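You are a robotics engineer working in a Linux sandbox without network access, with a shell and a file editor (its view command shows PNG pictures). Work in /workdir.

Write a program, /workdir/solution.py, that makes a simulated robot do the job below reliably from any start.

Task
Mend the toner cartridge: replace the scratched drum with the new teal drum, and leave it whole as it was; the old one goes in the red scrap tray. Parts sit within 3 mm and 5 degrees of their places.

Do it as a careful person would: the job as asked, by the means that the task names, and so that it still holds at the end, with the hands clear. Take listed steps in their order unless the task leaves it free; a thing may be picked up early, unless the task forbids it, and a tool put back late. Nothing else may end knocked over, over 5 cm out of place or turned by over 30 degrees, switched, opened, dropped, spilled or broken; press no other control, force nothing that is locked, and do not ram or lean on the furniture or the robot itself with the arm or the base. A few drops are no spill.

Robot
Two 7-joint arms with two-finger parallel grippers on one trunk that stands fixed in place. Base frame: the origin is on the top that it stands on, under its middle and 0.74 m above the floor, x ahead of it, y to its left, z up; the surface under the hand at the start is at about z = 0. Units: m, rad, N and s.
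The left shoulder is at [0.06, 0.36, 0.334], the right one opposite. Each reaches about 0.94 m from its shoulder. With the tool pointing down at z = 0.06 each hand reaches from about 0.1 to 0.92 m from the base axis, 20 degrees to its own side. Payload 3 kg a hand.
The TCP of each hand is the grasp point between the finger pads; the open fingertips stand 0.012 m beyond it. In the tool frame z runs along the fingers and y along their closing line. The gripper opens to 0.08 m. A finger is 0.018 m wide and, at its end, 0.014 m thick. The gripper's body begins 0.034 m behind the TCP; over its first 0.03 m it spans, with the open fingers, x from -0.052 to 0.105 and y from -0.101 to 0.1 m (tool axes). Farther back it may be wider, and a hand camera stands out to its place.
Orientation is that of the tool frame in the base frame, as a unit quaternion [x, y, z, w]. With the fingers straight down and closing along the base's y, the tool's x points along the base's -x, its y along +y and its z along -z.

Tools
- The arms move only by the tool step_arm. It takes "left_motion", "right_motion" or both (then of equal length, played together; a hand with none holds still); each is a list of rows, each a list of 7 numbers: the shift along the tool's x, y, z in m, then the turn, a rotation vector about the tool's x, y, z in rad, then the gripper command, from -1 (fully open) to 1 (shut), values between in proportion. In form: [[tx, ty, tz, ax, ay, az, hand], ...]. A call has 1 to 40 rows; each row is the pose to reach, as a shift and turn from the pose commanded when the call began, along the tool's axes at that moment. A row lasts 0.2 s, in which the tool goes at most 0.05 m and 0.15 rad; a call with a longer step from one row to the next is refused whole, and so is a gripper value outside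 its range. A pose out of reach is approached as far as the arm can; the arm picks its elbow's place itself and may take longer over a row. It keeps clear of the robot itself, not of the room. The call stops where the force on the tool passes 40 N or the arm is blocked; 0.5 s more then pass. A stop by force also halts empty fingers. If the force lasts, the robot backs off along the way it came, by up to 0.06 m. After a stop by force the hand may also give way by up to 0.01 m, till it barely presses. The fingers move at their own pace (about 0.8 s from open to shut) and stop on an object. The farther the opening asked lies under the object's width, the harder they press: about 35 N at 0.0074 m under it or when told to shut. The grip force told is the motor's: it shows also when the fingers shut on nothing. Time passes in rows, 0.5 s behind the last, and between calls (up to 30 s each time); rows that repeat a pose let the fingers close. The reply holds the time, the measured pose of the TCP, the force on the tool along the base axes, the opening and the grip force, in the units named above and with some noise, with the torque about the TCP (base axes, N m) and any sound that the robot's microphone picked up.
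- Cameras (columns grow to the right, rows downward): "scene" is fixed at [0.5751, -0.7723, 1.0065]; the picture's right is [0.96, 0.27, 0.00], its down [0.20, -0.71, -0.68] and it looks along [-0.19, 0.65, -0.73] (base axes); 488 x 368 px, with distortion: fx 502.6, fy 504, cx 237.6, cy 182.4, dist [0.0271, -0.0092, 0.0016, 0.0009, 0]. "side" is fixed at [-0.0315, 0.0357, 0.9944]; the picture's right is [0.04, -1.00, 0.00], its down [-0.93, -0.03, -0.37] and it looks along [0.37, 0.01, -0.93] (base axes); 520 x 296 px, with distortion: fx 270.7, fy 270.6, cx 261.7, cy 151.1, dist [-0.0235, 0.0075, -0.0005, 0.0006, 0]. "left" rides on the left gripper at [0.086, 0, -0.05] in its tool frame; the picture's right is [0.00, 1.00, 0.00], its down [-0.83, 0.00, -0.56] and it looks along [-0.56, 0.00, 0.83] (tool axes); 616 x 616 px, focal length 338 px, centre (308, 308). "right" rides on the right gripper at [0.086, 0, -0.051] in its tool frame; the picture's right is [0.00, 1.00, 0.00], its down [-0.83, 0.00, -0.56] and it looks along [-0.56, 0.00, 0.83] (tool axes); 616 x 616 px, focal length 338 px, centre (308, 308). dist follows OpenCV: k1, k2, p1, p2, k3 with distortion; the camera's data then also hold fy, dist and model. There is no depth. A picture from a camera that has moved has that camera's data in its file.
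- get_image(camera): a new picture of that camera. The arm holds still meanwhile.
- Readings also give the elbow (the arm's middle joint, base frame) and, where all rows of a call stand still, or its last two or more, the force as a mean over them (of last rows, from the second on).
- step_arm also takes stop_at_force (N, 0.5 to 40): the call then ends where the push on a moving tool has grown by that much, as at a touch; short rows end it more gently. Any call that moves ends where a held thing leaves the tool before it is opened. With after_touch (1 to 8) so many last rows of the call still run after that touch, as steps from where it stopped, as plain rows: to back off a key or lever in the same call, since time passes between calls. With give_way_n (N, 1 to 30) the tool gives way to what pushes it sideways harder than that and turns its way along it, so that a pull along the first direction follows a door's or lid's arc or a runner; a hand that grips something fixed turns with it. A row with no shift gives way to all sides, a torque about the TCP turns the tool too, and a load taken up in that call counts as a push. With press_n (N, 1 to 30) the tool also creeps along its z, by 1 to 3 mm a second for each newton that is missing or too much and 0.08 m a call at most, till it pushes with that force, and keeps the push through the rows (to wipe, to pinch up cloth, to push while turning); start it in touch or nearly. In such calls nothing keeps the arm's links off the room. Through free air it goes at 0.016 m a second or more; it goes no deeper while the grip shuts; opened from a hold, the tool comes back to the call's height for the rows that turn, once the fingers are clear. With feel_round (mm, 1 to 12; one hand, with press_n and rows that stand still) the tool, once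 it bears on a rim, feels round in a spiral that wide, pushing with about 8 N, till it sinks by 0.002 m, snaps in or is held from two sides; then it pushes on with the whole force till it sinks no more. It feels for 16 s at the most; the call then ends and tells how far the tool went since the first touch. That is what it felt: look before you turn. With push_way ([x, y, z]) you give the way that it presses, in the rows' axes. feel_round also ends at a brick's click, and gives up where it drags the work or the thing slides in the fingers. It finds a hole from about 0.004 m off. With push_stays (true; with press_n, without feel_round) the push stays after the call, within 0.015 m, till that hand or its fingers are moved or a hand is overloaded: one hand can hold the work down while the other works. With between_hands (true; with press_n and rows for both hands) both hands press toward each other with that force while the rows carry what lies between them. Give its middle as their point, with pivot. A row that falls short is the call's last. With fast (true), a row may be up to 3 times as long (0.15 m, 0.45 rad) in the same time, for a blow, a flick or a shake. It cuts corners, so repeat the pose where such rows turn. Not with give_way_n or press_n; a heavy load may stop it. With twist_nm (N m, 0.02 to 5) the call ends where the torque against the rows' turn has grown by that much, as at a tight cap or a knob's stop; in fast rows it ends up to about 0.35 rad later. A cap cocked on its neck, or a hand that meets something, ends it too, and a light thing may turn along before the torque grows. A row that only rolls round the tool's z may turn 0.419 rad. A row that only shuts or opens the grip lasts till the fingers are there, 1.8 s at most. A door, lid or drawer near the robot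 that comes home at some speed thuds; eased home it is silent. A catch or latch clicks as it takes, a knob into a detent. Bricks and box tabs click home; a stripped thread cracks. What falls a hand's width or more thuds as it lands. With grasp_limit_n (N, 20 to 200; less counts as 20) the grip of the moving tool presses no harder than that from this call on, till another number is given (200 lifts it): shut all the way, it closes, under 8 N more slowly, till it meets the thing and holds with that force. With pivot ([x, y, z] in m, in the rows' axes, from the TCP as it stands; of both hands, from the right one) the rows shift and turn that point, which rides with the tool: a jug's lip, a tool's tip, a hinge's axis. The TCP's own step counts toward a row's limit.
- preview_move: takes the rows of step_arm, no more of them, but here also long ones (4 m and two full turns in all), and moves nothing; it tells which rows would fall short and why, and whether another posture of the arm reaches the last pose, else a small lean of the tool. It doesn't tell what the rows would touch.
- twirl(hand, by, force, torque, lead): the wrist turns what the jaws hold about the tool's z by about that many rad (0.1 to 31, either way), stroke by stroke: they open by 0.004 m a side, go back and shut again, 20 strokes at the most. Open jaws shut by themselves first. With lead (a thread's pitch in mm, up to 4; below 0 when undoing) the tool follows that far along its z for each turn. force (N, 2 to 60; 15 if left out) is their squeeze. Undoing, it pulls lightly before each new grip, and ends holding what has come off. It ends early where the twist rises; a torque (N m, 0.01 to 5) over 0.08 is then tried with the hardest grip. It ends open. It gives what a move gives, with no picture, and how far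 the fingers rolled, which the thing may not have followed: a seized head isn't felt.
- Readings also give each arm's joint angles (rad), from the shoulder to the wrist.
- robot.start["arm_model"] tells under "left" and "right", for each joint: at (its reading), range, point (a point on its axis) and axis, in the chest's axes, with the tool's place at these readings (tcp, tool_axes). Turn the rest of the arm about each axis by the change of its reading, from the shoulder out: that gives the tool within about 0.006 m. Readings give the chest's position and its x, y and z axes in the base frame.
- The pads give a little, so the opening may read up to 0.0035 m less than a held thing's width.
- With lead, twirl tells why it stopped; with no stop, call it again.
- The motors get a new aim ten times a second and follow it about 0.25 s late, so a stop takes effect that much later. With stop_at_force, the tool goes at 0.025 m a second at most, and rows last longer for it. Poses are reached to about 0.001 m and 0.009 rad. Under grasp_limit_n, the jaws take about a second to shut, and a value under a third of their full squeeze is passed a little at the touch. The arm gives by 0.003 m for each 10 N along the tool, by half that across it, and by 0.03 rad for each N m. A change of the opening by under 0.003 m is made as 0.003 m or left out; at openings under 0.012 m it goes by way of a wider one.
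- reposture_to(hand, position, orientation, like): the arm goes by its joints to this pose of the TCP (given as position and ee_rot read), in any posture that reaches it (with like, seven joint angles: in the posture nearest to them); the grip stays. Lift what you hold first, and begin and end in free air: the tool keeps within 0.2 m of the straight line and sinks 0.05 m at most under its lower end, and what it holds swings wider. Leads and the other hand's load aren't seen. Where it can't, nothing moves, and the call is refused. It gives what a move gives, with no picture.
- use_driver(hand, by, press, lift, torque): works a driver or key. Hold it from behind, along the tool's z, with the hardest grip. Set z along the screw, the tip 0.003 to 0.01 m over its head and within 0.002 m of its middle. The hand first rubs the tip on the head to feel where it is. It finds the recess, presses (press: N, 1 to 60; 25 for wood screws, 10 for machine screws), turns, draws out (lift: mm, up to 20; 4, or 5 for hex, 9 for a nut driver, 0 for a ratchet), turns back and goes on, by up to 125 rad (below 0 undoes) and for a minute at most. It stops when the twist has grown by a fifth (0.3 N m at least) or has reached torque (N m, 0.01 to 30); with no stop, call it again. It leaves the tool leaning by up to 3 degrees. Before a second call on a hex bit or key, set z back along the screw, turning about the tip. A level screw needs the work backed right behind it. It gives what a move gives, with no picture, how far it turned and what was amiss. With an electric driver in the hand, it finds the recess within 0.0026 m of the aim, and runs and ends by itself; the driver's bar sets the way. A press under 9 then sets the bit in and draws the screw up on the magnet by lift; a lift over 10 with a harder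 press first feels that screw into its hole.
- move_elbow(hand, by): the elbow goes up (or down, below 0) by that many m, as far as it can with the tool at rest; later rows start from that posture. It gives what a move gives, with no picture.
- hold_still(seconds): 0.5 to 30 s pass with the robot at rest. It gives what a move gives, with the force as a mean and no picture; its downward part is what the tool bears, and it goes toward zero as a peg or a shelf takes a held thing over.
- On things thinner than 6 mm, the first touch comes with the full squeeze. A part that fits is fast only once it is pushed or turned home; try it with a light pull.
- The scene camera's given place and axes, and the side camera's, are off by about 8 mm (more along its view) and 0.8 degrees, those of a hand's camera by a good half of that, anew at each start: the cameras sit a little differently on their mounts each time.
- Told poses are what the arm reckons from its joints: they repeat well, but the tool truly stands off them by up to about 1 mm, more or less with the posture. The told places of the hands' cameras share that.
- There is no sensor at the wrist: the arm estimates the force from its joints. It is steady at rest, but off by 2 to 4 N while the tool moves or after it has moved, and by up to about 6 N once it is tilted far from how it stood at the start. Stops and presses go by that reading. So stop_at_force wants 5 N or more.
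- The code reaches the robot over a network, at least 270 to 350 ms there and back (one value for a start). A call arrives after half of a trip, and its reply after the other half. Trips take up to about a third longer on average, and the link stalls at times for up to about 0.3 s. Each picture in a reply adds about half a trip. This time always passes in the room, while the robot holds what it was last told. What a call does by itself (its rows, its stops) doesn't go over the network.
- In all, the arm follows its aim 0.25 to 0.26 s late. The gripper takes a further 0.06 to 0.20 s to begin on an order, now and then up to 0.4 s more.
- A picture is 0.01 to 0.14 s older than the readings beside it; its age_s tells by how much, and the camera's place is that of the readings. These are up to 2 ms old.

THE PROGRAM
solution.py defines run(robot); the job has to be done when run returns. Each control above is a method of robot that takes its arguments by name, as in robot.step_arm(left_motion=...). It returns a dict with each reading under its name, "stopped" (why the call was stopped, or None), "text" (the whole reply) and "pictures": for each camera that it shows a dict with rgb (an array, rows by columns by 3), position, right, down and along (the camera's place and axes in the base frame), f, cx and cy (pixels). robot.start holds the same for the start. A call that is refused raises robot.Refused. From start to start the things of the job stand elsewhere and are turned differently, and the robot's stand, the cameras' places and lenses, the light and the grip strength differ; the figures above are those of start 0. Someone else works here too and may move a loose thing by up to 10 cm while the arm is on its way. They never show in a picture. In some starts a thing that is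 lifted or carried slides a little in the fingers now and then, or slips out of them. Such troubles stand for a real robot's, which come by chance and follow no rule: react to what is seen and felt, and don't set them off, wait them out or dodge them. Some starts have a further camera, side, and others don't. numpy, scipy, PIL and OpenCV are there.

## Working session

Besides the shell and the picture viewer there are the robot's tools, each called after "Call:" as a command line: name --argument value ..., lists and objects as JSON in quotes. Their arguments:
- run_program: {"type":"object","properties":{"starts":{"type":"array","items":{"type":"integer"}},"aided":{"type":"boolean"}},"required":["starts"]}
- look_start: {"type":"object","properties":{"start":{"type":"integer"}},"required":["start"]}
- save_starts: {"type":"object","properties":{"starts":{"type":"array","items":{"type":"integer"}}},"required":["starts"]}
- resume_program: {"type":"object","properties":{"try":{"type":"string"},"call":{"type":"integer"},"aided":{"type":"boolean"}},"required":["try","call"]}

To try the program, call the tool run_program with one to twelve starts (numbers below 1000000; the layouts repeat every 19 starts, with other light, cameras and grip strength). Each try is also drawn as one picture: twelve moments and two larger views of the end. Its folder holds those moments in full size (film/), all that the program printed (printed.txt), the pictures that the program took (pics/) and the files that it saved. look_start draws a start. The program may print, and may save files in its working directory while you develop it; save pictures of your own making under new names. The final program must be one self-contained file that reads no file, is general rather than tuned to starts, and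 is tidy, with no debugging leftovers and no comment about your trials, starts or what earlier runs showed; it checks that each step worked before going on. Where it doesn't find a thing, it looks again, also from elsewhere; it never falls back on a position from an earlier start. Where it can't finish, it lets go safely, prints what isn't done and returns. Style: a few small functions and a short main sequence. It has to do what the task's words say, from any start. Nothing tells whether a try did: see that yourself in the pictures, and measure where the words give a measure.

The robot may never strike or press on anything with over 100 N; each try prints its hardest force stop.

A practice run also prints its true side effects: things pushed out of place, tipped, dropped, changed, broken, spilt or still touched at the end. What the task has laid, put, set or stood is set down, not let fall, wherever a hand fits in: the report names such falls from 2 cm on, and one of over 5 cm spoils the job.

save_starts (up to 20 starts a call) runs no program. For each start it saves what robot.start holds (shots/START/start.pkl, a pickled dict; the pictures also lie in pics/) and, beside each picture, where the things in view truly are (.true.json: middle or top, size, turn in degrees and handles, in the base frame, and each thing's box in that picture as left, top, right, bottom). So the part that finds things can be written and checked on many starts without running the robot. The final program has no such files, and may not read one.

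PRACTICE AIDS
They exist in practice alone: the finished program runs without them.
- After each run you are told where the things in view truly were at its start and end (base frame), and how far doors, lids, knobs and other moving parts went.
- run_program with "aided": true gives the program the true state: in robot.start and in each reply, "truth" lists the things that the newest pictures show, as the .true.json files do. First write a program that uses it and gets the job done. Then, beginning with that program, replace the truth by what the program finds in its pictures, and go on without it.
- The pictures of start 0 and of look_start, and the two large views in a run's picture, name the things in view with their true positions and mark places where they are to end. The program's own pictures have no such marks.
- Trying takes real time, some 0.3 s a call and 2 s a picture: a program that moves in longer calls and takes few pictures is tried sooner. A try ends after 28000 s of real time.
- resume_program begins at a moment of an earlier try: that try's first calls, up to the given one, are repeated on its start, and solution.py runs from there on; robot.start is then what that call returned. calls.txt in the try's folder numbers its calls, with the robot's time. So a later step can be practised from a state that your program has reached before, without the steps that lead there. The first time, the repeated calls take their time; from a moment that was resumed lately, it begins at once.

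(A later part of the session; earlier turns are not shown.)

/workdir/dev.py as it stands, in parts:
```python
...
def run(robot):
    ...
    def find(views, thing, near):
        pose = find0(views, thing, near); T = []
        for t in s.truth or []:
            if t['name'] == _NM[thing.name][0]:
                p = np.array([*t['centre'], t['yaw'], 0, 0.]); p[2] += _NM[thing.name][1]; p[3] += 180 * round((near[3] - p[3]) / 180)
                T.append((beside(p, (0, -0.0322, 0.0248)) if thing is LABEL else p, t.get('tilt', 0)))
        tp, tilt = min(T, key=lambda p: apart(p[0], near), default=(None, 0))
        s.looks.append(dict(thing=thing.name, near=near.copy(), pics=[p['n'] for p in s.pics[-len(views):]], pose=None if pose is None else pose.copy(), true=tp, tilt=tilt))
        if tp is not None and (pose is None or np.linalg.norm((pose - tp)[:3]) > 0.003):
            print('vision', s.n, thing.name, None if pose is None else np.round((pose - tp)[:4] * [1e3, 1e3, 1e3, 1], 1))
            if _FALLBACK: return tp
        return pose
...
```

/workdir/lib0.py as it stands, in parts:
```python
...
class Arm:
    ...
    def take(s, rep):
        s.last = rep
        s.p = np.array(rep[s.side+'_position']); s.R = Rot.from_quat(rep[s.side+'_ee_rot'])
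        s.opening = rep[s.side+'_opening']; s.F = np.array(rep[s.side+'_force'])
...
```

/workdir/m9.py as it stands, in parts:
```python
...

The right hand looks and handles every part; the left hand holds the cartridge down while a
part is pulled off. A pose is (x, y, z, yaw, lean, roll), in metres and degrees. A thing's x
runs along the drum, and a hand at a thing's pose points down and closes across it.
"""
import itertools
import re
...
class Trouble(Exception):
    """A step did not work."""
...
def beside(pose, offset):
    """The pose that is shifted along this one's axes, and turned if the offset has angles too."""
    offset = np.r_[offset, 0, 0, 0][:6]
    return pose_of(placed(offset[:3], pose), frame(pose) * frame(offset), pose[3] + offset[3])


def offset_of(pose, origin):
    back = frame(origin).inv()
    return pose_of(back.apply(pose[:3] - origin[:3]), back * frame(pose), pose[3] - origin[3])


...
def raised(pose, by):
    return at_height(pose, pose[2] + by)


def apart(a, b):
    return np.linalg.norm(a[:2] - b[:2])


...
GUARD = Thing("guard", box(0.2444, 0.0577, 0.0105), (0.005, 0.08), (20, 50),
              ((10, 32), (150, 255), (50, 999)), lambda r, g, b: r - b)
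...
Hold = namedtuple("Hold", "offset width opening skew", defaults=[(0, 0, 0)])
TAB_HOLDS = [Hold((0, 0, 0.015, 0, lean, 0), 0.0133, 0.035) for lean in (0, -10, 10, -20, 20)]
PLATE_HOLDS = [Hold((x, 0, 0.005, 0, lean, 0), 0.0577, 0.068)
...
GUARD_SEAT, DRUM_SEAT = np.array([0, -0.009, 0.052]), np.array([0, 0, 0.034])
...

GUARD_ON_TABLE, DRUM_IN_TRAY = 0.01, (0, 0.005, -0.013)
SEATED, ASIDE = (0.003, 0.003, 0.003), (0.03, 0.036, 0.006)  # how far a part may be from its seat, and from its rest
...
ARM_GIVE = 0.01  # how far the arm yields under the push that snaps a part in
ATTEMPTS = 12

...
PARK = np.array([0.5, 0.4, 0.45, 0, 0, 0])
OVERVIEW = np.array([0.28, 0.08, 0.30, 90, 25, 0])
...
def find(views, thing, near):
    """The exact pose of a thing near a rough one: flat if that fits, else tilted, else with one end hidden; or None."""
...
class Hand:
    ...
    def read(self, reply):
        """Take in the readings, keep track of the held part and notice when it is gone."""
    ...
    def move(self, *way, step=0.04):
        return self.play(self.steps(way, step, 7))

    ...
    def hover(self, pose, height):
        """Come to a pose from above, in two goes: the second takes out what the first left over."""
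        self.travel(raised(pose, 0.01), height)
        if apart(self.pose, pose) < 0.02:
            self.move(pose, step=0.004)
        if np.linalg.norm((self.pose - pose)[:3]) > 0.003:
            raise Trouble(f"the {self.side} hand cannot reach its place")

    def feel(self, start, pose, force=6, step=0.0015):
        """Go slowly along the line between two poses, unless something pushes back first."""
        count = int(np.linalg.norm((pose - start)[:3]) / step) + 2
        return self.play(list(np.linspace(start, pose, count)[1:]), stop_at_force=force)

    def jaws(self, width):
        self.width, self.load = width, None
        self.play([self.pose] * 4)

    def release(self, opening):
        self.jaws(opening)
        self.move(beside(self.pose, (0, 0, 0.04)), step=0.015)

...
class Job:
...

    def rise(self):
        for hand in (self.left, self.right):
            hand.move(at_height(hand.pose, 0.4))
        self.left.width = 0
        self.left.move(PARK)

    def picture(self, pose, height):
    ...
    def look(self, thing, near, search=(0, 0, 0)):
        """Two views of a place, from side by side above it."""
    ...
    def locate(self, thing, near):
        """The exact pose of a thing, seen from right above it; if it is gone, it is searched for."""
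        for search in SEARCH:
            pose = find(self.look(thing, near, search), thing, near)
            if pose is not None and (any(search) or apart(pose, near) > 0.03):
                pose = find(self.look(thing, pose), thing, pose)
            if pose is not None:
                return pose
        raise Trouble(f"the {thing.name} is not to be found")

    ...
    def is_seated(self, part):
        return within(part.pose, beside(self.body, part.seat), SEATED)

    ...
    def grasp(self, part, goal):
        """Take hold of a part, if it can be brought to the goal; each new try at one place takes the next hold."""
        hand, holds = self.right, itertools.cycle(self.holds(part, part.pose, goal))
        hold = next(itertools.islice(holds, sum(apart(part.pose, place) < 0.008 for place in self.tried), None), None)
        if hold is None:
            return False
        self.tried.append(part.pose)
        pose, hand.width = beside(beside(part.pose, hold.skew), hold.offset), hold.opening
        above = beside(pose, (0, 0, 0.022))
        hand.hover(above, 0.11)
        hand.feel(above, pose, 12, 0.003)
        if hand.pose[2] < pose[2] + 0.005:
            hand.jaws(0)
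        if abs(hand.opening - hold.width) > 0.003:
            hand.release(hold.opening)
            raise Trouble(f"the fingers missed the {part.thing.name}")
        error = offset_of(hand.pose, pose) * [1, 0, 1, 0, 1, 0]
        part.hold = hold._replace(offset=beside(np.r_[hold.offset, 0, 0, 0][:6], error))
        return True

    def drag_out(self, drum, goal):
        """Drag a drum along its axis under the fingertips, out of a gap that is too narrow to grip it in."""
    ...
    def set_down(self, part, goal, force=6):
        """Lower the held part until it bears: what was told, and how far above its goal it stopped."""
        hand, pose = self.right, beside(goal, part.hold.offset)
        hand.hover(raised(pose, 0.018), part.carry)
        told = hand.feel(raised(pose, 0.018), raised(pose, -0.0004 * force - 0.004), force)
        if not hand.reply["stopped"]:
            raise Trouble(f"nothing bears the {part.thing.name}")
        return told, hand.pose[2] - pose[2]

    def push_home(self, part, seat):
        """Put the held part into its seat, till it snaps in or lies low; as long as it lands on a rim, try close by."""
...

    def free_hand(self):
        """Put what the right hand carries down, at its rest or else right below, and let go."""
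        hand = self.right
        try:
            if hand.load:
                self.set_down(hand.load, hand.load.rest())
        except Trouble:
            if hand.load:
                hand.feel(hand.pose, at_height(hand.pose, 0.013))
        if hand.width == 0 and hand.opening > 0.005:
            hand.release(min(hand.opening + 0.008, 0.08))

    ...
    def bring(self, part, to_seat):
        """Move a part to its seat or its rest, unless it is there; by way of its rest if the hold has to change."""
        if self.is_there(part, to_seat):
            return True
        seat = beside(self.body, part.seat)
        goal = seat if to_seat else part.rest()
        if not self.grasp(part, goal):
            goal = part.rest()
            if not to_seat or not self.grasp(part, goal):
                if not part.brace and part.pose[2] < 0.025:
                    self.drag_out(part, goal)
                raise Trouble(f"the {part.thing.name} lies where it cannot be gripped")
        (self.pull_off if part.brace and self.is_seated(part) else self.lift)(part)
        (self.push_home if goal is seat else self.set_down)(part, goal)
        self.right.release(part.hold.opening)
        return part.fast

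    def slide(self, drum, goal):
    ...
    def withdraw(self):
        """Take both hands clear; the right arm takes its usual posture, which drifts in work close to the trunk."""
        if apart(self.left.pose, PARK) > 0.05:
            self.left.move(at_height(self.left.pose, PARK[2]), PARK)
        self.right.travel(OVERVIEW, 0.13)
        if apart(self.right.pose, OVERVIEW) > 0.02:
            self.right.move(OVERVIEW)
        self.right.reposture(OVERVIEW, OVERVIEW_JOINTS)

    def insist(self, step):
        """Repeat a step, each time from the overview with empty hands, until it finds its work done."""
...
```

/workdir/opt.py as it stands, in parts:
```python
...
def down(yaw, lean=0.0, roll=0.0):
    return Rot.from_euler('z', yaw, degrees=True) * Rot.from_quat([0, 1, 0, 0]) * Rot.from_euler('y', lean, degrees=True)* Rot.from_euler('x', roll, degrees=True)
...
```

```bash
cd /workdir; cp main_v8.py m9.py; python3 - <<'E'
s=open('m9.py').read()
def rep(a,b):
    global s
    assert s.count(a)==1,(s.count(a),a); s=s.replace(a,b)
rep("0.0133, 0.035) for lean","0.0133, 0.022) for lean")
rep("""The right hand looks and handles every part; the left hand holds the cartridge down while a
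part is pulled off. A pose is (x, y, z, yaw, lean, roll), in metres and degrees. A thing's x
runs along the drum, and a hand at a thing's pose points down and closes across it.
""","""The right hand looks and handles every part; the left hand holds the cartridge down while a
part is pulled off, and helps to turn the guard if that lies upside down. A pose is (x, y, z,
yaw, lean, roll), in metres and degrees. A thing's x runs along the drum, and a hand at a
thing's pose points down and closes across it.
""")
rep("""GUARD_ON_TABLE, DRUM_IN_TRAY =""","""# Where the guard passes from hand to hand: its pose as the right hand has it, and the left hand's at its tab.
GIVING, TAKING = np.array([(0.42, 0, 0.42, 180, 0, -90), (0.42, 0.005, 0.42, 0, 0, -90)])
LEFT_HOLD = TAB_HOLDS[0]._replace(offset=(0, 0, 0.015, -180, 0, 0), opening=0.035)

GUARD_ON_TABLE, DRUM_IN_TRAY =""")
rep("ATTEMPTS = 12","ATTEMPTS = 16")
rep("""    def release(self, opening):
""","""    def take(self, part, pose, hold):
        \"\"\"Come in along the fingers, and shut them on a part.\"\"\"
        above, self.width = beside(pose, (0, 0, 0.022)), hold.opening
        self.hover(above, 0.11)
        self.feel(above, pose, 12, 0.003)
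        if self.pose[2] < pose[2] + 0.005:
            self.jaws(0)
        if abs(self.opening - hold.width) > 0.003:
            self.release(hold.opening)
            raise Trouble(f"the fingers missed the {part.thing.name}")

    def release(self, opening):
""")
rep("""        pose, hand.width = beside(beside(part.pose, hold.skew), hold.offset), hold.opening
        above = beside(pose, (0, 0, 0.022))
        hand.hover(above, 0.11)
        hand.feel(above, pose, 12, 0.003)
        if hand.pose[2] < pose[2] + 0.005:
            hand.jaws(0)
        if abs(hand.opening - hold.width) > 0.003:
            hand.release(hold.opening)
            raise Trouble(f"the fingers missed the {part.thing.name}")
""","""        pose = beside(beside(part.pose, hold.skew), hold.offset)
        hand.take(part, pose, hold)
""")
rep("""    def rise(self):
""","""    @property
    def carrier(self):
        return self.left if self.left.load else self.right

    def rise(self):
""")
rep("hand, pose = self.right, beside(goal, part.hold.offset)","hand, pose = self.carrier, beside(goal, part.hold.offset)")
rep("""    def free_hand(self):
        \"\"\"Put what the right hand carries down, at its rest or else right below, and let go.\"\"\"
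        hand = self.right
""","""    def turn_over(self, guard):
        \"\"\"Pass the guard, which stands on its tab, to the left hand, and let that lay it loosely on its seat.\"\"\"
        left, right, clear = self.left, self.right, beside(TAKING, (0, 0, 0.2))
        giving = beside(GIVING, offset_of(right.pose, guard.rest()))
        right.move(raised(right.pose, 0.1), OVERVIEW, giving)
        try:
            left.move(clear)
            left.take(guard, TAKING, LEFT_HOLD)
            right.release(guard.hold.opening)
            left.load, guard.hold = guard, LEFT_HOLD
        finally:
            left.move(clear)
        right.move(PARK * [1, -1, 1, 0, 0, 0])
        self.set_down(guard, beside(self.body, GUARD_SEAT))

    def free_hand(self):
        \"\"\"Put what a hand carries down, at its rest or else right below, and let go.\"\"\"
        hand = self.carrier
""")
rep("""        goal = seat if to_seat else part.rest()
        if not self.grasp(part, goal):
            goal = part.rest()
            if not to_seat or not self.grasp(part, goal):
                if not part.brace and part.pose[2] < 0.025:
                    self.drag_out(part, goal)
                raise Trouble(f"the {part.thing.name} lies where it cannot be gripped")
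        (self.pull_off if part.brace and self.is_seated(part) else self.lift)(part)
        (self.push_home if goal is seat else self.set_down)(part, goal)
        self.right.release(part.hold.opening)
        return part.fast
""","""        goals = [seat, part.rest()] if to_seat else [part.rest()]
        if part is self.guard and part.pose[2] > GUARD_ON_TABLE + 0.006:
            goals.reverse()
        goal = next((goal for goal in goals if self.grasp(part, goal)), None)
        if goal is None:
            if not part.brace and part.pose[2] < 0.025:
                self.drag_out(part, part.rest())
            raise Trouble(f"the {part.thing.name} lies where it cannot be gripped")
        (self.pull_off if part.brace and self.is_seated(part) else self.lift)(part)
        if goal is seat:
            self.push_home(part, seat)
        elif self.set_down(part, goal)[1] > 0.01 and part is self.guard and part.hold.width > 0.05:
            self.turn_over(part)
        self.carrier.release(part.hold.opening)
        return part.fast
""")
rep("""        if apart(self.left.pose, PARK) > 0.05:
""","""        self.left.width = 0
        if apart(self.left.pose, PARK) > 0.05:
""")
open('m9.py','w').write(s)
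E
cat > flip.py <<'E'

# ---- practice hook: begin with the guard lying loose, and stop once it is at its rest
def _run(robot):
    job = Job(robot); job.rise()
    gl = job.glimpse
    job.glimpse = lambda t: np.array([_BODY[0] + 0.009, _BODY[1], 0.052, 90, 0, 0]) if t is GUARD else gl(t)
    job.insist(job.survey)
    job.free_place = np.array([0.105, _BODY[1] + 0.02, 0.01, 90, 0, 0])
    job.guard.fast = False; job.guard.pose = np.array([_BODY[0] - 0.035, _BODY[1], 0.085, 90, 0, 0])
    if not _ON: print("off", job.insist(lambda: job.bring(job.guard, to_seat=False)))
    print("on", job.insist(lambda: job.bring(job.guard, to_seat=True)))
    job.insist(lambda: True)
E
(cat m9.py dev.py flip.py; echo "_FALLBACK=False; _BODY=(0.198,0.04); _ON=False") > solution.py; cat lg.py
```

```text
import os,pickle,sys,numpy as np,re
from scipy.spatial.transform import Rotation as Rot
np.set_printoptions(precision=1,suppress=True,linewidth=250)
SH={'drum guard':'G','bearing cap':'C','scratched drum':'O','new teal drum':'N','refilled toner cartridge':'B','red scrap tray':'T','drum cradle':'K'}
def show(run,lo=0,hi=999):
    d=pickle.load(open(run+'/log.pkl','rb')); prev={}
    lastp={}; pe=None
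    for e in d['log']:
        if pe is not None and 'left_position' in pe: lastp={s:(pe[s+'_position'],pe[s+'_ee_rot']) for s in('left','right')}
        pe=e
        ch=[]
        cnt={}
        for t in e.get('truth',[]) or []:
            if t['name'] in SH:
                k=SH[t['name']]; cnt[k]=cnt.get(k,0)+1; v=(*t['centre'],t['yaw'])
                if v not in prev.get(k,[]): ch.append(f"{k}{np.array(v[:3])*1000} {t['yaw']:.0f}/{t.get('tilt',0):.0f}")
        for k in cnt: prev[k]=[(*t['centre'],t['yaw']) for t in e['truth'] if SH.get(t['name'])==k]
        if not lo<=e['n']<=hi or ('look' in e['stack'] and not ch and not e.get('stopped') and not os.environ.get('A')): continue
        st='>'.join(x[:7] for x in e['stack'].split('>') if x not in('run_path','_run_module_code'))
        if e['call']=='preview_move': print(e['n'],st,'OK' if 'every row' in e['text'] else e['text'][30:150]); continue
        s=e['side']
        if s+'_position' not in e: print(e['n'],st,*ch); continue
        err=''
        if e.get('row') and s in lastp:
            p0,q0=lastp[s]; tg=np.array(p0)+Rot.from_quat(q0).apply(e['row'][:3]); err='e'+str((np.array(e[s+'_position'])-tg)*1000)
        snd=[l for l in e['text'].split('\n') if 'heard' in l]
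        print(e['n'],f"{e['time']:.0f}s",st,s[0].upper(),np.array(e[s+'_position'])*1000,err,f"o{e[s+'_opening']*1000:.1f} F{np.round(e[s+'_force']).astype(int)}",*snd,('STOP '+str(e['stopped'])[8:18]) if e['stopped'] else '',*ch)
if __name__=='__main__': show(sys.argv[1],*map(int,sys.argv[2:]))
```

Call:
resume_program --try "053_start11" --call 63 --aided true

```text
start 11: the program ran to its end; ended at 486 s after 253 calls; force stops 0; side effects: none; picture: runs/054_start11/film.png
truly, at the start (base frame, m): new teal drum middle [0.33, 0.116, 0.026], turned -96.0 degrees; bearing cap middle [0.198, 0.173, 0.046], turned -90.0 degrees; bearing cap middle [0.198, -0.093, 0.046], turned -90.0 degrees; drum guard middle [0.207, 0.04, 0.057], turned -90.0 degrees; scratched drum middle [0.198, 0.04, 0.034], turned -90.0 degrees; tray top [0.438, 0.04, 0.004], turned -90.0 degrees; cartridge leaflet middle [0.593, 0.062, 0.133], turned -90.0 degrees; red scrap tray middle [0.438, 0.04, 0.015], turned -90.0 degrees; key chart middle [0.529, -0.41, 0.133], turned -90.0 degrees; drum cradle middle [0.33, 0.116, 0.012], turned -96.0 degrees; six key cap middle [0.334, -0.208, 0.014], turned -90.0 degrees
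truly, at the end (base frame, m): new teal drum middle [0.33, 0.116, 0.026], turned -96.0 degrees; bearing cap middle [0.198, 0.173, 0.046], turned -90.0 degrees; bearing cap middle [0.196, -0.093, 0.046], turned -90.0 degrees; drum guard middle [0.206, 0.04, 0.057], turned -90.0 degrees; scratched drum middle [0.198, 0.04, 0.034], turned -90.0 degrees; tray top [0.438, 0.04, 0.004], turned -90.0 degrees; refilled toner cartridge middle [0.226, 0.04, 0.025], turned -90.0 degrees; drum cradle middle [0.33, 0.116, 0.012], turned -96.0 degrees; red scrap tray middle [0.438, 0.04, 0.015], turned -90.0 degrees; cartridge leaflet middle [0.593, 0.062, 0.133], turned -90.0 degrees; zero key cap middle [0.292, -0.2, 0.014], turned -90.0 degrees; back key cap middle [0.25, -0.208, 0.014], turned -90.0 degrees; six key cap middle [0.334, -0.208, 0.014], turned -90.0 degrees; minus key cap middle [0.292, -0.25, 0.014], turned -90.0 degrees; eight key cap middle [0.25, -0.25, 0.014], turned -90.0 degrees; lock key cap middle [0.334, -0.25, 0.014], turned -90.0 degrees
vision 36 guard [-1.9  1.8 13.   0.8]
vision 40 guard [-1.8  2.3 13.   0.8]
Trying again: the fingers missed the guard
vision 58 guard [ 0.6 -6.7 17.7 -0.2]
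vision 62 guard [-1.8  1.  13.7  0.8]
vision 97 guard [-1.6  1.2 13.   0.3]
Trying again: the fingers missed the guard
vision 115 guard [-1.6  1.4 13.3  0.5]
Trying again: the fingers missed the guard
vision 137 guard [-6.9  1.4 13.   2.4]
Trying again: the fingers missed the guard
vision 162 guard [-7.   1.2 12.8  2.3]
off True
on True
```

```bash
cd /workdir; python3 lg.py runs/054_start11 36 215 | grep -v "OK$\|withdra\|out of reach\|short" | cut -c1-190
```

```text
47 175s bring>grasp>take>hover>travel>move R [113.8  50.9  69.1] e[-1.  -0.4 -0.8] o21.6 F[-1 -1 -2]  G[98. 12. 15.] -94/180
48 176s bring>grasp>take>hover>move R [115.7  51.6  59.7] e[ 0.9  0.3 -0.2] o21.6 F[-2 -2  0] 
49 178s bring>grasp>take>feel R [112.8  49.9  38. ] e[-1.  -0.2  0. ] o21.6 F[-2  0 -2]  G[98. 10. 16.] -91/169
50 180s bring>grasp>take>jaws R [113.   50.   38.2] e[0.2 0.1 0.2] o0.0 F[-2  0 -2]  G[94.  8. 15.] -84/170
51 182s bring>grasp>take>release>jaws R [113.   50.   38.1] e[ 0.   0.  -0.1] o22.1 F[-2  0 -2]  G[91.  8. 15.] -84/180
52 184s bring>grasp>take>release>move R [115.5  52.1  77.7] e[ 0.6 -0.3 -0.3] o22.1 F[-1  1 -1] 
82 211s bring>grasp>take>hover>travel>move R [79.  99.5 55.4] e[-0.5 -0.3 -0.6] o67.9 F[-1 -1 -2] 
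83 212s bring>grasp>take>hover>move R [79.1 99.4 46. ] e[-0.4 -0.4 -0. ] o67.9 F[-1 -2  0] 
84 215s bring>grasp>take>feel R [79.4 99.1 23.8] e[ 0.7  0.5 -0.3] o67.9 F[-3 -1 -1] 
85 217s bring>grasp>take>jaws R [79.6 99.  23.9] e[ 0.2 -0.1  0.1] o57.6 F[-3  0 -2]  G[91.  8. 15.] -83/180
86 218s bring>lift>move R [79.1 98.7 48.9] e[-0.5 -0.3  0. ] o57.6 F[-1 -1 -2]  G[90.  8. 39.] -83/180
87 221s bring>set_dow>hover>travel>move R [105.3 151.1  42.8] e[ 0.3  0.8 -0.1] o57.6 F[-1 -1 -1]  G[106.  60.  29.] -90/176
88 222s bring>set_dow>hover>move R [104.8 150.2  33.2] e[-0.2 -0.1  0.3] o57.6 F[-1  0 -1]  G[106.  59.  19.] -90/176
89 225s bring>set_dow>feel R [105.2 150.4  22.9] e[ 0.2  0.1 14.4] o57.6 F[ 0 -1 -2] STOP in row 10  G[107.  59.  15.] -89/178
90 227s bring>release>jaws R [105.2 150.4  22.9] e[0. 0. 0.] o67.4 F[ 0 -1 -2] 
91 228s bring>release>move R [105.1 149.   63.2] e[-0.1 -1.5  0.3] o67.4 F[-1 -1  0] 
104 246s bring>grasp>take>hover>travel>move R [107.1  61.7  70.3] e[-0.7 -0.3  0.4] o21.6 F[-2 -1 -1] 
105 247s bring>grasp>take>hover>move R [107.5  62.   60.1] e[-0.3 -0.   0.2] o21.6 F[-2 -1 -1] 
106 249s bring>grasp>take>feel R [106.9  60.4  38. ] e[ 0.5 -0.6  0.1] o21.6 F[ 0  0 -1] 
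107 251s bring>grasp>take>jaws R [106.9  60.4  38. ] e[0. 0. 0.] o0.0 F[ 0  0 -1] 
108 253s bring>grasp>take>release>jaws R [106.9  60.4  38. ] e[0. 0. 0.] o22.1 F[ 0  0 -1] 
109 255s bring>grasp>take>release>move R [109.4  62.   77.7] e[-0.2 -0.1 -0.2] o22.1 F[ 0 -2  0] 
126 273s bring>grasp>take>hover>travel>move R [106.7  65.5  69.7] e[-0.1 -0.7 -0. ] o22.1 F[-1  0 -2] 
127 275s bring>grasp>take>hover>move R [106.5  66.4  60.3] e[-0.3  0.2  0.6] o22.1 F[-2  0 -1] 
128 277s bring>grasp>take>feel R [106.6  61.7  38.2] e[ 0.5  0.5 -0.1] o22.1 F[ 0  0 -1]  G[109.  59.  15.] -90/172
129 279s bring>grasp>take>jaws R [106.1  61.1  37.8] e[-0.5 -0.6 -0.4] o0.0 F[-1 -1 -2]  G[111.  59.  15.] -90/180
130 281s bring>grasp>take>release>jaws R [106.1  61.2  37.8] e[0.  0.1 0. ] o22.1 F[-1 -1 -2] 
131 282s bring>grasp>take>release>move R [107.7  69.9  76.8] e[ 0.3 -0.4  0.1] o22.1 F[-1  0 -3] 
151 301s bring>grasp>take>hover>travel>move R [105.4  68.9  67.7] e[-0.6 -0.9 -0.5] o21.6 F[ 0 -1 -1] 
152 303s bring>grasp>take>hover>move R [106.3  69.6  58.2] e[ 0.3 -0.2 -0. ] o21.6 F[-1 -2 -1] 
153 305s bring>grasp>take>feel R [105.5  61.3  38.1] e[0.5 0.1 0.1] o21.6 F[-2 -1 -2] 
154 307s bring>grasp>take>jaws R [105.5  61.3  38. ] e[ 0.   0.  -0.1] o0.0 F[-2 -1 -2] 
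155 309s bring>grasp>take>release>jaws R [105.5  61.3  37.9] e[ 0.   0.  -0.1] o22.1 F[-2 -1 -2] 
156 311s bring>grasp>take>release>move R [107.1  76.7  74.4] e[-0.  -0.2 -0.3] o22.1 F[-2  0 -2] 
178 330s bring>grasp>take>hover>travel>move R [103.7 113.3  57.8] e[-0.3  1.9  0.3] o67.9 F[ 1 -1  0] 
179 332s bring>grasp>take>hover>move R [104.  111.2  48. ] e[-0.  -0.2  0.5] o67.9 F[-2  0  0] 
180 334s bring>grasp>take>feel R [102.8 109.8  24.7] e[ 0.4 -0.6 -0.9] o67.9 F[-1 -2 -1] 
181 336s bring>grasp>take>jaws R [102.7 109.9  24.8] e[-0.1  0.1  0.1] o57.6 F[-1 -2  0]  G[105.  58.  15.] -88/180
182 338s bring>lift>move R [102.8 110.2  49.9] e[0.1 0.3 0.1] o57.6 F[0 1 1]  G[105.  59.  39.] -88/180
183 340s bring>set_dow>hover>travel>move R [105.  109.3  42.6] e[-0.  -0.2  0.4] o57.6 F[-2 -2 -1]  G[106.  59.  30.] -90/175
184 341s bring>set_dow>hover>move R [105.  110.1  32.7] e[-0.   0.6  0.5] o57.6 F[-1  1  0]  G[106.  59.  20.] -90/175
185 343s bring>set_dow>feel R [104.8 109.5  25.2] e[-0.2 -0.  17.4] o57.6 F[-1  0 -1] STOP in row 7 ( G[106.  58.  15.] -90/176
186 351s bring>turn_ov>move R [372.7 -17.9 418.6] e[ 2.2 -2.7 -1.2] o57.6 F[ 2 -1  0]  G[424.  -9. 418.] 0/89
187 355s bring>turn_ov>move L [419.7 205.2 419.8] e[-0.5  0.5  0.1] o0.0 F[ 0  2 -1] 
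188 357s bring>turn_ov>take>hover>travel>move L [420.   26.3 430.1] e[ 0.  -0.7  0.1] o35.0 F[1 1 2] 
189 359s bring>turn_ov>take>hover>move L [420.5  26.7 419.6] e[ 0.5 -0.3 -0.4] o35.0 F[0 0 3] 
190 361s bring>turn_ov>take>feel L [419.7   5.6 419.4] e[-0.3  0.6 -0.6] o35.0 F[1 0 2] 
191 363s bring>turn_ov>take>jaws L [419.9   5.8 419.7] e[0.2 0.2 0.3] o13.2 F[1 2 2]  G[424.  -9. 419.] 0/89
192 366s bring>turn_ov>release>jaws R [371.9 -16.9 418.2] e[-0.7  0.8 -1.2] o67.4 F[ 3 -1  0] 
193 367s bring>turn_ov>release>move R [371.4 -56.7 418.4] e[0.1 0.2 0.5] o67.4 F[ 3  0 -1]  G[424. -10. 419.] 0/89
194 369s bring>turn_ov>move L [418.5 204.8 419.4] e[-1.5 -0.  -0. ] o13.2 F[-1  1  0]  G[423. 190. 419.] 0/90
195 375s bring>turn_ov>move R [ 501.1 -400.4  448.8] e[ 1.1 -0.5 -1.1] o67.4 F[0 0 0]  G[423. 189. 419.] 0/90
196 384s bring>turn_ov>set_dow>hover>travel>move L [204.   40.4  95.3] e[-1.8  0.2  0.9] o13.2 F[-2  0  2]  G[204.  36.  80.] -90/0
197 386s bring>turn_ov>set_dow>hover>move L [205.2  41.   85.3] e[-0.2  0.8  0.3] o13.2 F[-2  0  0]  G[205.  37.  70.] -90/0
198 389s bring>turn_ov>set_dow>feel L [205.5  39.5  73.6] e[ 0.1 -0.7 13. ] o13.2 F[-3  0  4] STOP in row 10  G[206.  35.  59.] -90/1
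199 391s bring>release>jaws L [205.5  39.6  73.6] e[0.  0.1 0. ] o35.3 F[-2  1 -1] 
200 392s bring>release>move L [205.9  39.7 113.7] e[ 0.3 -0.1  0.1] o35.3 F[-2 -2 -1] 
214 419s bring>grasp>take>hover>travel>move R [204.7  34.6 101.2] e[-0.7  0.2 -0.1] o22.1 F[-1  0  0] 
215 421s bring>grasp>take>hover>move R [205.4  35.2  91.4] e[-0.   0.8  0.1] o22.1 F[ 0  0 -1] 
```

View /workdir/runs/054_start11/film.png

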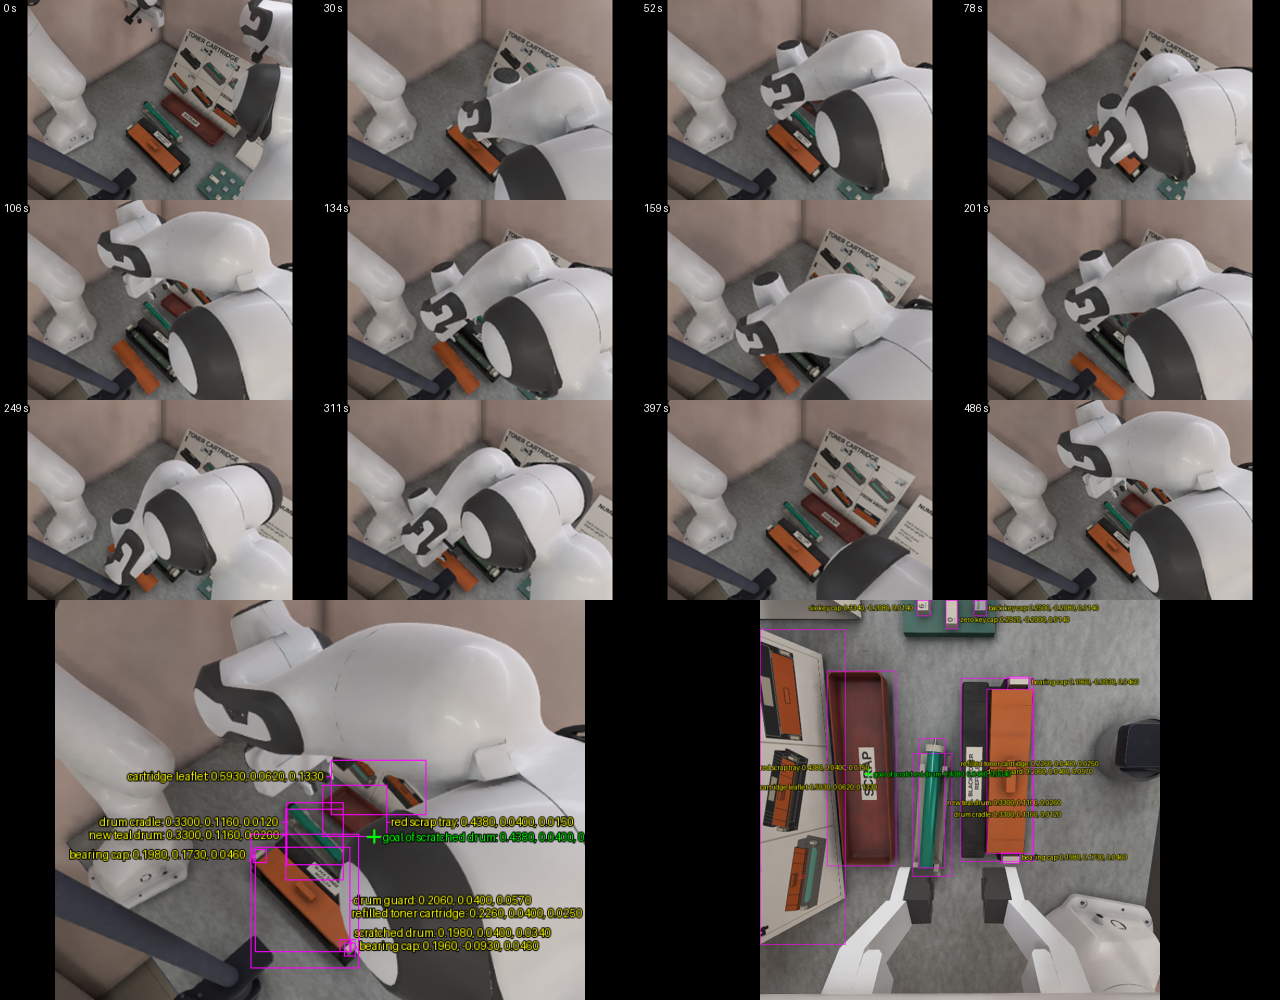

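```bash
cd /workdir; python3 - <<'E'
s=open('m9.py').read()
def rep(a,b):
    global s
    assert s.count(a)==1,(s.count(a),a); s=s.replace(a,b)
rep("[1] > 0.01 and part","[1] > 0.005 and part")
rep("(0.42, 0.005, 0.42","(0.42, 0.002, 0.42")
rep("""                pose = find(self.look(thing, pose), thing, pose)
""","""                closer = find(self.look(thing, pose), thing, pose)
                pose = pose if closer is None and thing is GUARD else closer
""")
open('m9.py','w').write(s)
E
sed -i "s/            print('vision', s.n/            (thing is GUARD and tilt > 90) or print('vision', s.n/" dev.py
(cat m9.py dev.py flip.py; echo "_FALLBACK=False; _BODY=(0.198,0.04); _ON=True") > solution.py
```

```text
(no output)
```

Call:
resume_program --try "053_start4" --call 61 --aided true

```text
start 4: the program did not end by itself; ended at 15871 s after 15662 calls; force stops 0; side effects: none; picture: runs/055_start4/film.png
truly, at the start (base frame, m): new teal drum middle [0.338, 0.012, 0.026], turned -85.0 degrees; bearing cap middle [0.198, 0.173, 0.046], turned -90.0 degrees; bearing cap middle [0.198, -0.093, 0.046], turned -90.0 degrees; drum guard middle [0.207, 0.04, 0.057], turned -90.0 degrees; scratched drum middle [0.198, 0.04, 0.034], turned -90.0 degrees; tray top [0.438, 0.04, 0.004], turned -90.0 degrees; six key cap middle [0.334, -0.208, 0.014], turned -90.0 degrees; cartridge leaflet middle [0.604, 0.075, 0.133], turned -88.0 degrees; red scrap tray middle [0.438, 0.04, 0.015], turned -90.0 degrees; lock key cap middle [0.334, -0.25, 0.014], turned -90.0 degrees; zero key cap middle [0.292, -0.2, 0.014], turned -90.0 degrees; drum cradle middle [0.338, 0.012, 0.012], turned -85.0 degrees; point key cap middle [0.334, -0.292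, 0.014], turned -90.0 degrees; minus key cap middle [0.292, -0.25, 0.014], turned -90.0 degrees; key drying rack middle [0.296, -0.25, 0.007], turned -90.0 degrees; back key cap middle [0.25, -0.208, 0.014], turned -90.0 degrees
truly, at the end (base frame, m): new teal drum middle [0.338, 0.012, 0.026], turned -85.0 degrees; bearing cap middle [0.195, 0.173, 0.046], turned -90.0 degrees; bearing cap middle [0.197, -0.093, 0.046], turned -90.0 degrees; drum guard middle [0.204, 0.038, 0.059], turned -90.0 degrees; scratched drum middle [0.196, 0.04, 0.034], turned -90.0 degrees; tray top [0.438, 0.04, 0.004], turned -90.0 degrees; refilled toner cartridge middle [0.225, 0.04, 0.025], turned -90.0 degrees; drum cradle middle [0.338, 0.012, 0.012], turned -85.0 degrees; red scrap tray middle [0.438, 0.04, 0.015], turned -90.0 degrees; cartridge leaflet middle [0.604, 0.075, 0.133], turned -88.0 degrees; zero key cap middle [0.292, -0.2, 0.014], turned -90.0 degrees; back key cap middle [0.25, -0.208, 0.014], turned -90.0 degrees; six key cap middle [0.334, -0.208, 0.014], turned -90.0 degrees
Trying again: the guard slipped out of the fingers
Trying again: the fingers missed the guard
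Trying again: the fingers missed the guard
```

Call:
resume_program --try "053_start7" --call 63 --aided true

```text
start 7: the program ran to its end; ended at 452 s after 207 calls; force stops 0; side effects: none; picture: runs/056_start7/film.png
truly, at the start (base frame, m): new teal drum middle [0.338, 0.066, 0.026], turned -87.0 degrees; bearing cap middle [0.198, 0.173, 0.046], turned -90.0 degrees; bearing cap middle [0.198, -0.093, 0.046], turned -90.0 degrees; drum guard middle [0.207, 0.04, 0.057], turned -90.0 degrees; scratched drum middle [0.198, 0.04, 0.034], turned -90.0 degrees; tray top [0.438, 0.04, 0.004], turned -90.0 degrees; cartridge leaflet middle [0.596, 0.048, 0.133], turned -91.0 degrees; red scrap tray middle [0.438, 0.04, 0.015], turned -90.0 degrees; key chart middle [0.529, -0.41, 0.133], turned -90.0 degrees; six key cap middle [0.334, -0.208, 0.014], turned -90.0 degrees; lock key cap middle [0.334, -0.25, 0.014], turned -90.0 degrees; drum cradle middle [0.338, 0.066, 0.012], turned -87.0 degrees; zero key cap middle [0.292, -0.2, 0.014], turned -90.0 degrees; point key cap middle [0.334, -0.292, 0.014], turned -90.0 degrees; minus key cap middle [0.292, -0.25, 0.014], turned -90.0 degrees; key drying rack middle [0.296, -0.25, 0.007], turned -90.0 degrees
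truly, at the end (base frame, m): new teal drum middle [0.338, 0.066, 0.026], turned -87.0 degrees; bearing cap middle [0.2, 0.172, 0.046], turned -89.0 degrees; bearing cap middle [0.203, -0.094, 0.046], turned -89.0 degrees; drum guard middle [0.21, 0.04, 0.057], turned -89.0 degrees; scratched drum middle [0.201, 0.039, 0.034], turned -90.0 degrees; tray top [0.438, 0.04, 0.004], turned -90.0 degrees; refilled toner cartridge middle [0.23, 0.04, 0.025], turned -89.0 degrees; drum cradle middle [0.338, 0.066, 0.012], turned -87.0 degrees; red scrap tray middle [0.438, 0.04, 0.015], turned -90.0 degrees; cartridge leaflet middle [0.596, 0.048, 0.133], turned -91.0 degrees; zero key cap middle [0.292, -0.2, 0.014], turned -90.0 degrees; back key cap middle [0.25, -0.208, 0.014], turned -90.0 degrees; six key cap middle [0.334, -0.208, 0.014], turned -90.0 degrees; minus key cap middle [0.292, -0.25, 0.014], turned -90.0 degrees; eight key cap middle [0.25, -0.25, 0.014], turned -90.0 degrees; lock key cap middle [0.334, -0.25, 0.014], turned -90.0 degrees
Trying again: the guard slipped out of the fingers
Trying again: the guard slipped out of the fingers
Trying again: the fingers missed the guard
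vision 184 guard [-1.7  2.4 -0.6 -0.5]
on True
```

Call:
resume_program --try "053_start0" --call 61 --aided true

```text
start 0: the program ran to its end; ended at 986 s after 592 calls; force stops 0; side effects: none; picture: runs/057_start0/film.png
truly, at the start (base frame, m): new teal drum middle [0.338, 0.096, 0.026], turned -84.0 degrees; bearing cap middle [0.198, 0.173, 0.046], turned -90.0 degrees; bearing cap middle [0.198, -0.093, 0.046], turned -90.0 degrees; drum guard middle [0.207, 0.04, 0.057], turned -90.0 degrees; scratched drum middle [0.198, 0.04, 0.034], turned -90.0 degrees; tray top [0.438, 0.04, 0.004], turned -90.0 degrees; cartridge leaflet middle [0.611, 0.096, 0.133], turned -92.0 degrees; key chart middle [0.529, -0.41, 0.133], turned -90.0 degrees; red scrap tray middle [0.438, 0.04, 0.015], turned -90.0 degrees; drum cradle middle [0.338, 0.096, 0.012], turned -84.0 degrees; six key cap middle [0.334, -0.208, 0.014], turned -90.0 degrees; lock key cap middle [0.334, -0.25, 0.014], turned -90.0 degrees
truly, at the end (base frame, m): new teal drum middle [0.338, 0.096, 0.026], turned -84.0 degrees; bearing cap middle [0.198, 0.173, 0.046], turned -90.0 degrees; bearing cap middle [0.197, -0.093, 0.046], turned -90.0 degrees; drum guard middle [0.096, 0.06, 0.016], turned -86.0 degrees; scratched drum middle [0.198, 0.04, 0.034], turned -90.0 degrees; tray top [0.438, 0.04, 0.004], turned -90.0 degrees; refilled toner cartridge middle [0.226, 0.04, 0.025], turned -90.0 degrees; drum cradle middle [0.338, 0.096, 0.012], turned -84.0 degrees; red scrap tray middle [0.438, 0.04, 0.015], turned -90.0 degrees; cartridge leaflet middle [0.611, 0.096, 0.133], turned -92.0 degrees; zero key cap middle [0.292, -0.2, 0.014], turned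 -90.0 degrees; back key cap middle [0.25, -0.208, 0.014], turned -90.0 degrees; six key cap middle [0.334, -0.208, 0.014], turned -90.0 degrees; minus key cap middle [0.292, -0.25, 0.014], turned -90.0 degrees; eight key cap middle [0.25, -0.25, 0.014], turned -90.0 degrees; lock key cap middle [0.334, -0.25, 0.014], turned -90.0 degrees
Trying again: the fingers missed the guard
Trying again: the fingers missed the guard
Trying again: the fingers missed the guard
Trying again: the fingers missed the guard
Trying again: the fingers missed the guard
Trying again: the fingers missed the guard
Trying again: the fingers missed the guard
Trying again: the fingers missed the guard
Trying again: the fingers missed the guard
Trying again: the fingers missed the guard
Trying again: the fingers missed the guard
Trying again: the fingers missed the guard
Trying again: the fingers missed the guard
Trying again: the fingers missed the guard
Trying again: the fingers missed the guard
Trying again: the fingers missed the guard
on False
```

```bash
cd /workdir; cp main.py solution.py; ls -la runs/055_start4 | head; awk '{print $4}' runs/055_start4/calls.txt | uniq -c | tail -25 | tr '\n' ';'; echo; grep -n . runs/055_start4/calls.txt | sed -n '170,215p' | cut -d: -f2 | tr '\n' ';'; tail -5 runs/055_start4/calls.txt; ls runs/055_start4/pics | tail -4; ls runs/055_start4/film
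```

```text
total 1440
drwxr-xr-x   4 agent agent    4096 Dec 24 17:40 .
drwxr-xr-x 175 agent agent    4096 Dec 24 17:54 ..
-rw-r--r--   1 agent agent  371462 Jan  1  1970 calls.txt
drwxr-xr-x   2 agent agent    4096 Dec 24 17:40 film
-rw-r--r--   1 agent agent 1033592 Jan  1  1970 film.png
drwxr-xr-x   2 agent agent    4096 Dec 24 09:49 pics
-rw-r--r--   1 agent agent     137 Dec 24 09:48 printed.txt
-rw-r--r--   1 agent agent   44019 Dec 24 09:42 solution.py
      1 step_arm;      1 get_image;      1 step_arm;      1 get_image;     10 preview_move;      7 step_arm;      1 reposture_to;      1 step_arm;      1 get_image;      1 step_arm;      1 get_image;      1 step_arm;      1 get_image;      1 step_arm;      1 get_image;      1 step_arm;      1 get_image;      1 step_arm;      1 get_image;      1 step_arm;      1 get_image;      1 step_arm;      1 get_image;     12 preview_move;  15505 step_arm;
170 257.3 s get_image;171 259.1 s step_arm;172 259.4 s get_image;173 260.2 s preview_move;174 260.5 s preview_move;175 260.8 s preview_move;176 261.1 s preview_move;177 261.4 s preview_move;178 261.7 s preview_move;179 262.0 s preview_move;180 262.3 s preview_move;181 262.6 s preview_move;182 262.9 s preview_move;183 265.9 s step_arm;184 267.2 s step_arm;185 269.6 s step_arm;186 271.6 s step_arm;187 273.4 s step_arm;188 274.8 s step_arm;189 277.6 s step_arm;190 278.6 s reposture_to;191 281.5 s step_arm;192 281.8 s get_image;193 283.5 s step_arm;194 283.8 s get_image;195 286.6 s step_arm;196 286.9 s get_image;197 288.7 s step_arm;198 289.0 s get_image;199 291.4 s step_arm;200 291.7 s get_image;201 293.5 s step_arm;202 293.8 s get_image;203 295.8 s step_arm;204 296.1 s get_image;205 297.8 s step_arm;206 298.1 s get_image;207 299.0 s preview_move;208 299.3 s preview_move;209 299.6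 s preview_move;210 299.9 s preview_move;211 300.2 s preview_move;212 300.5 s preview_move;213 300.8 s preview_move;214 301.1 s preview_move;215 301.4 s preview_move;15719 15866.7 s step_arm
15720 15867.7 s step_arm
15721 15868.7 s step_arm
15722 15869.7 s step_arm
15723 15870.7 s step_arm
237_right.json
237_right.png
240_right.json
240_right.png
00_0s.png
01_179s.png
02_814s.png
03_1513s.png
04_2807s.png
05_3822s.png
06_5767s.png
07_7850s.png
08_9640s.png
09_11246s.png
10_13810s.png
11_15871s.png
```

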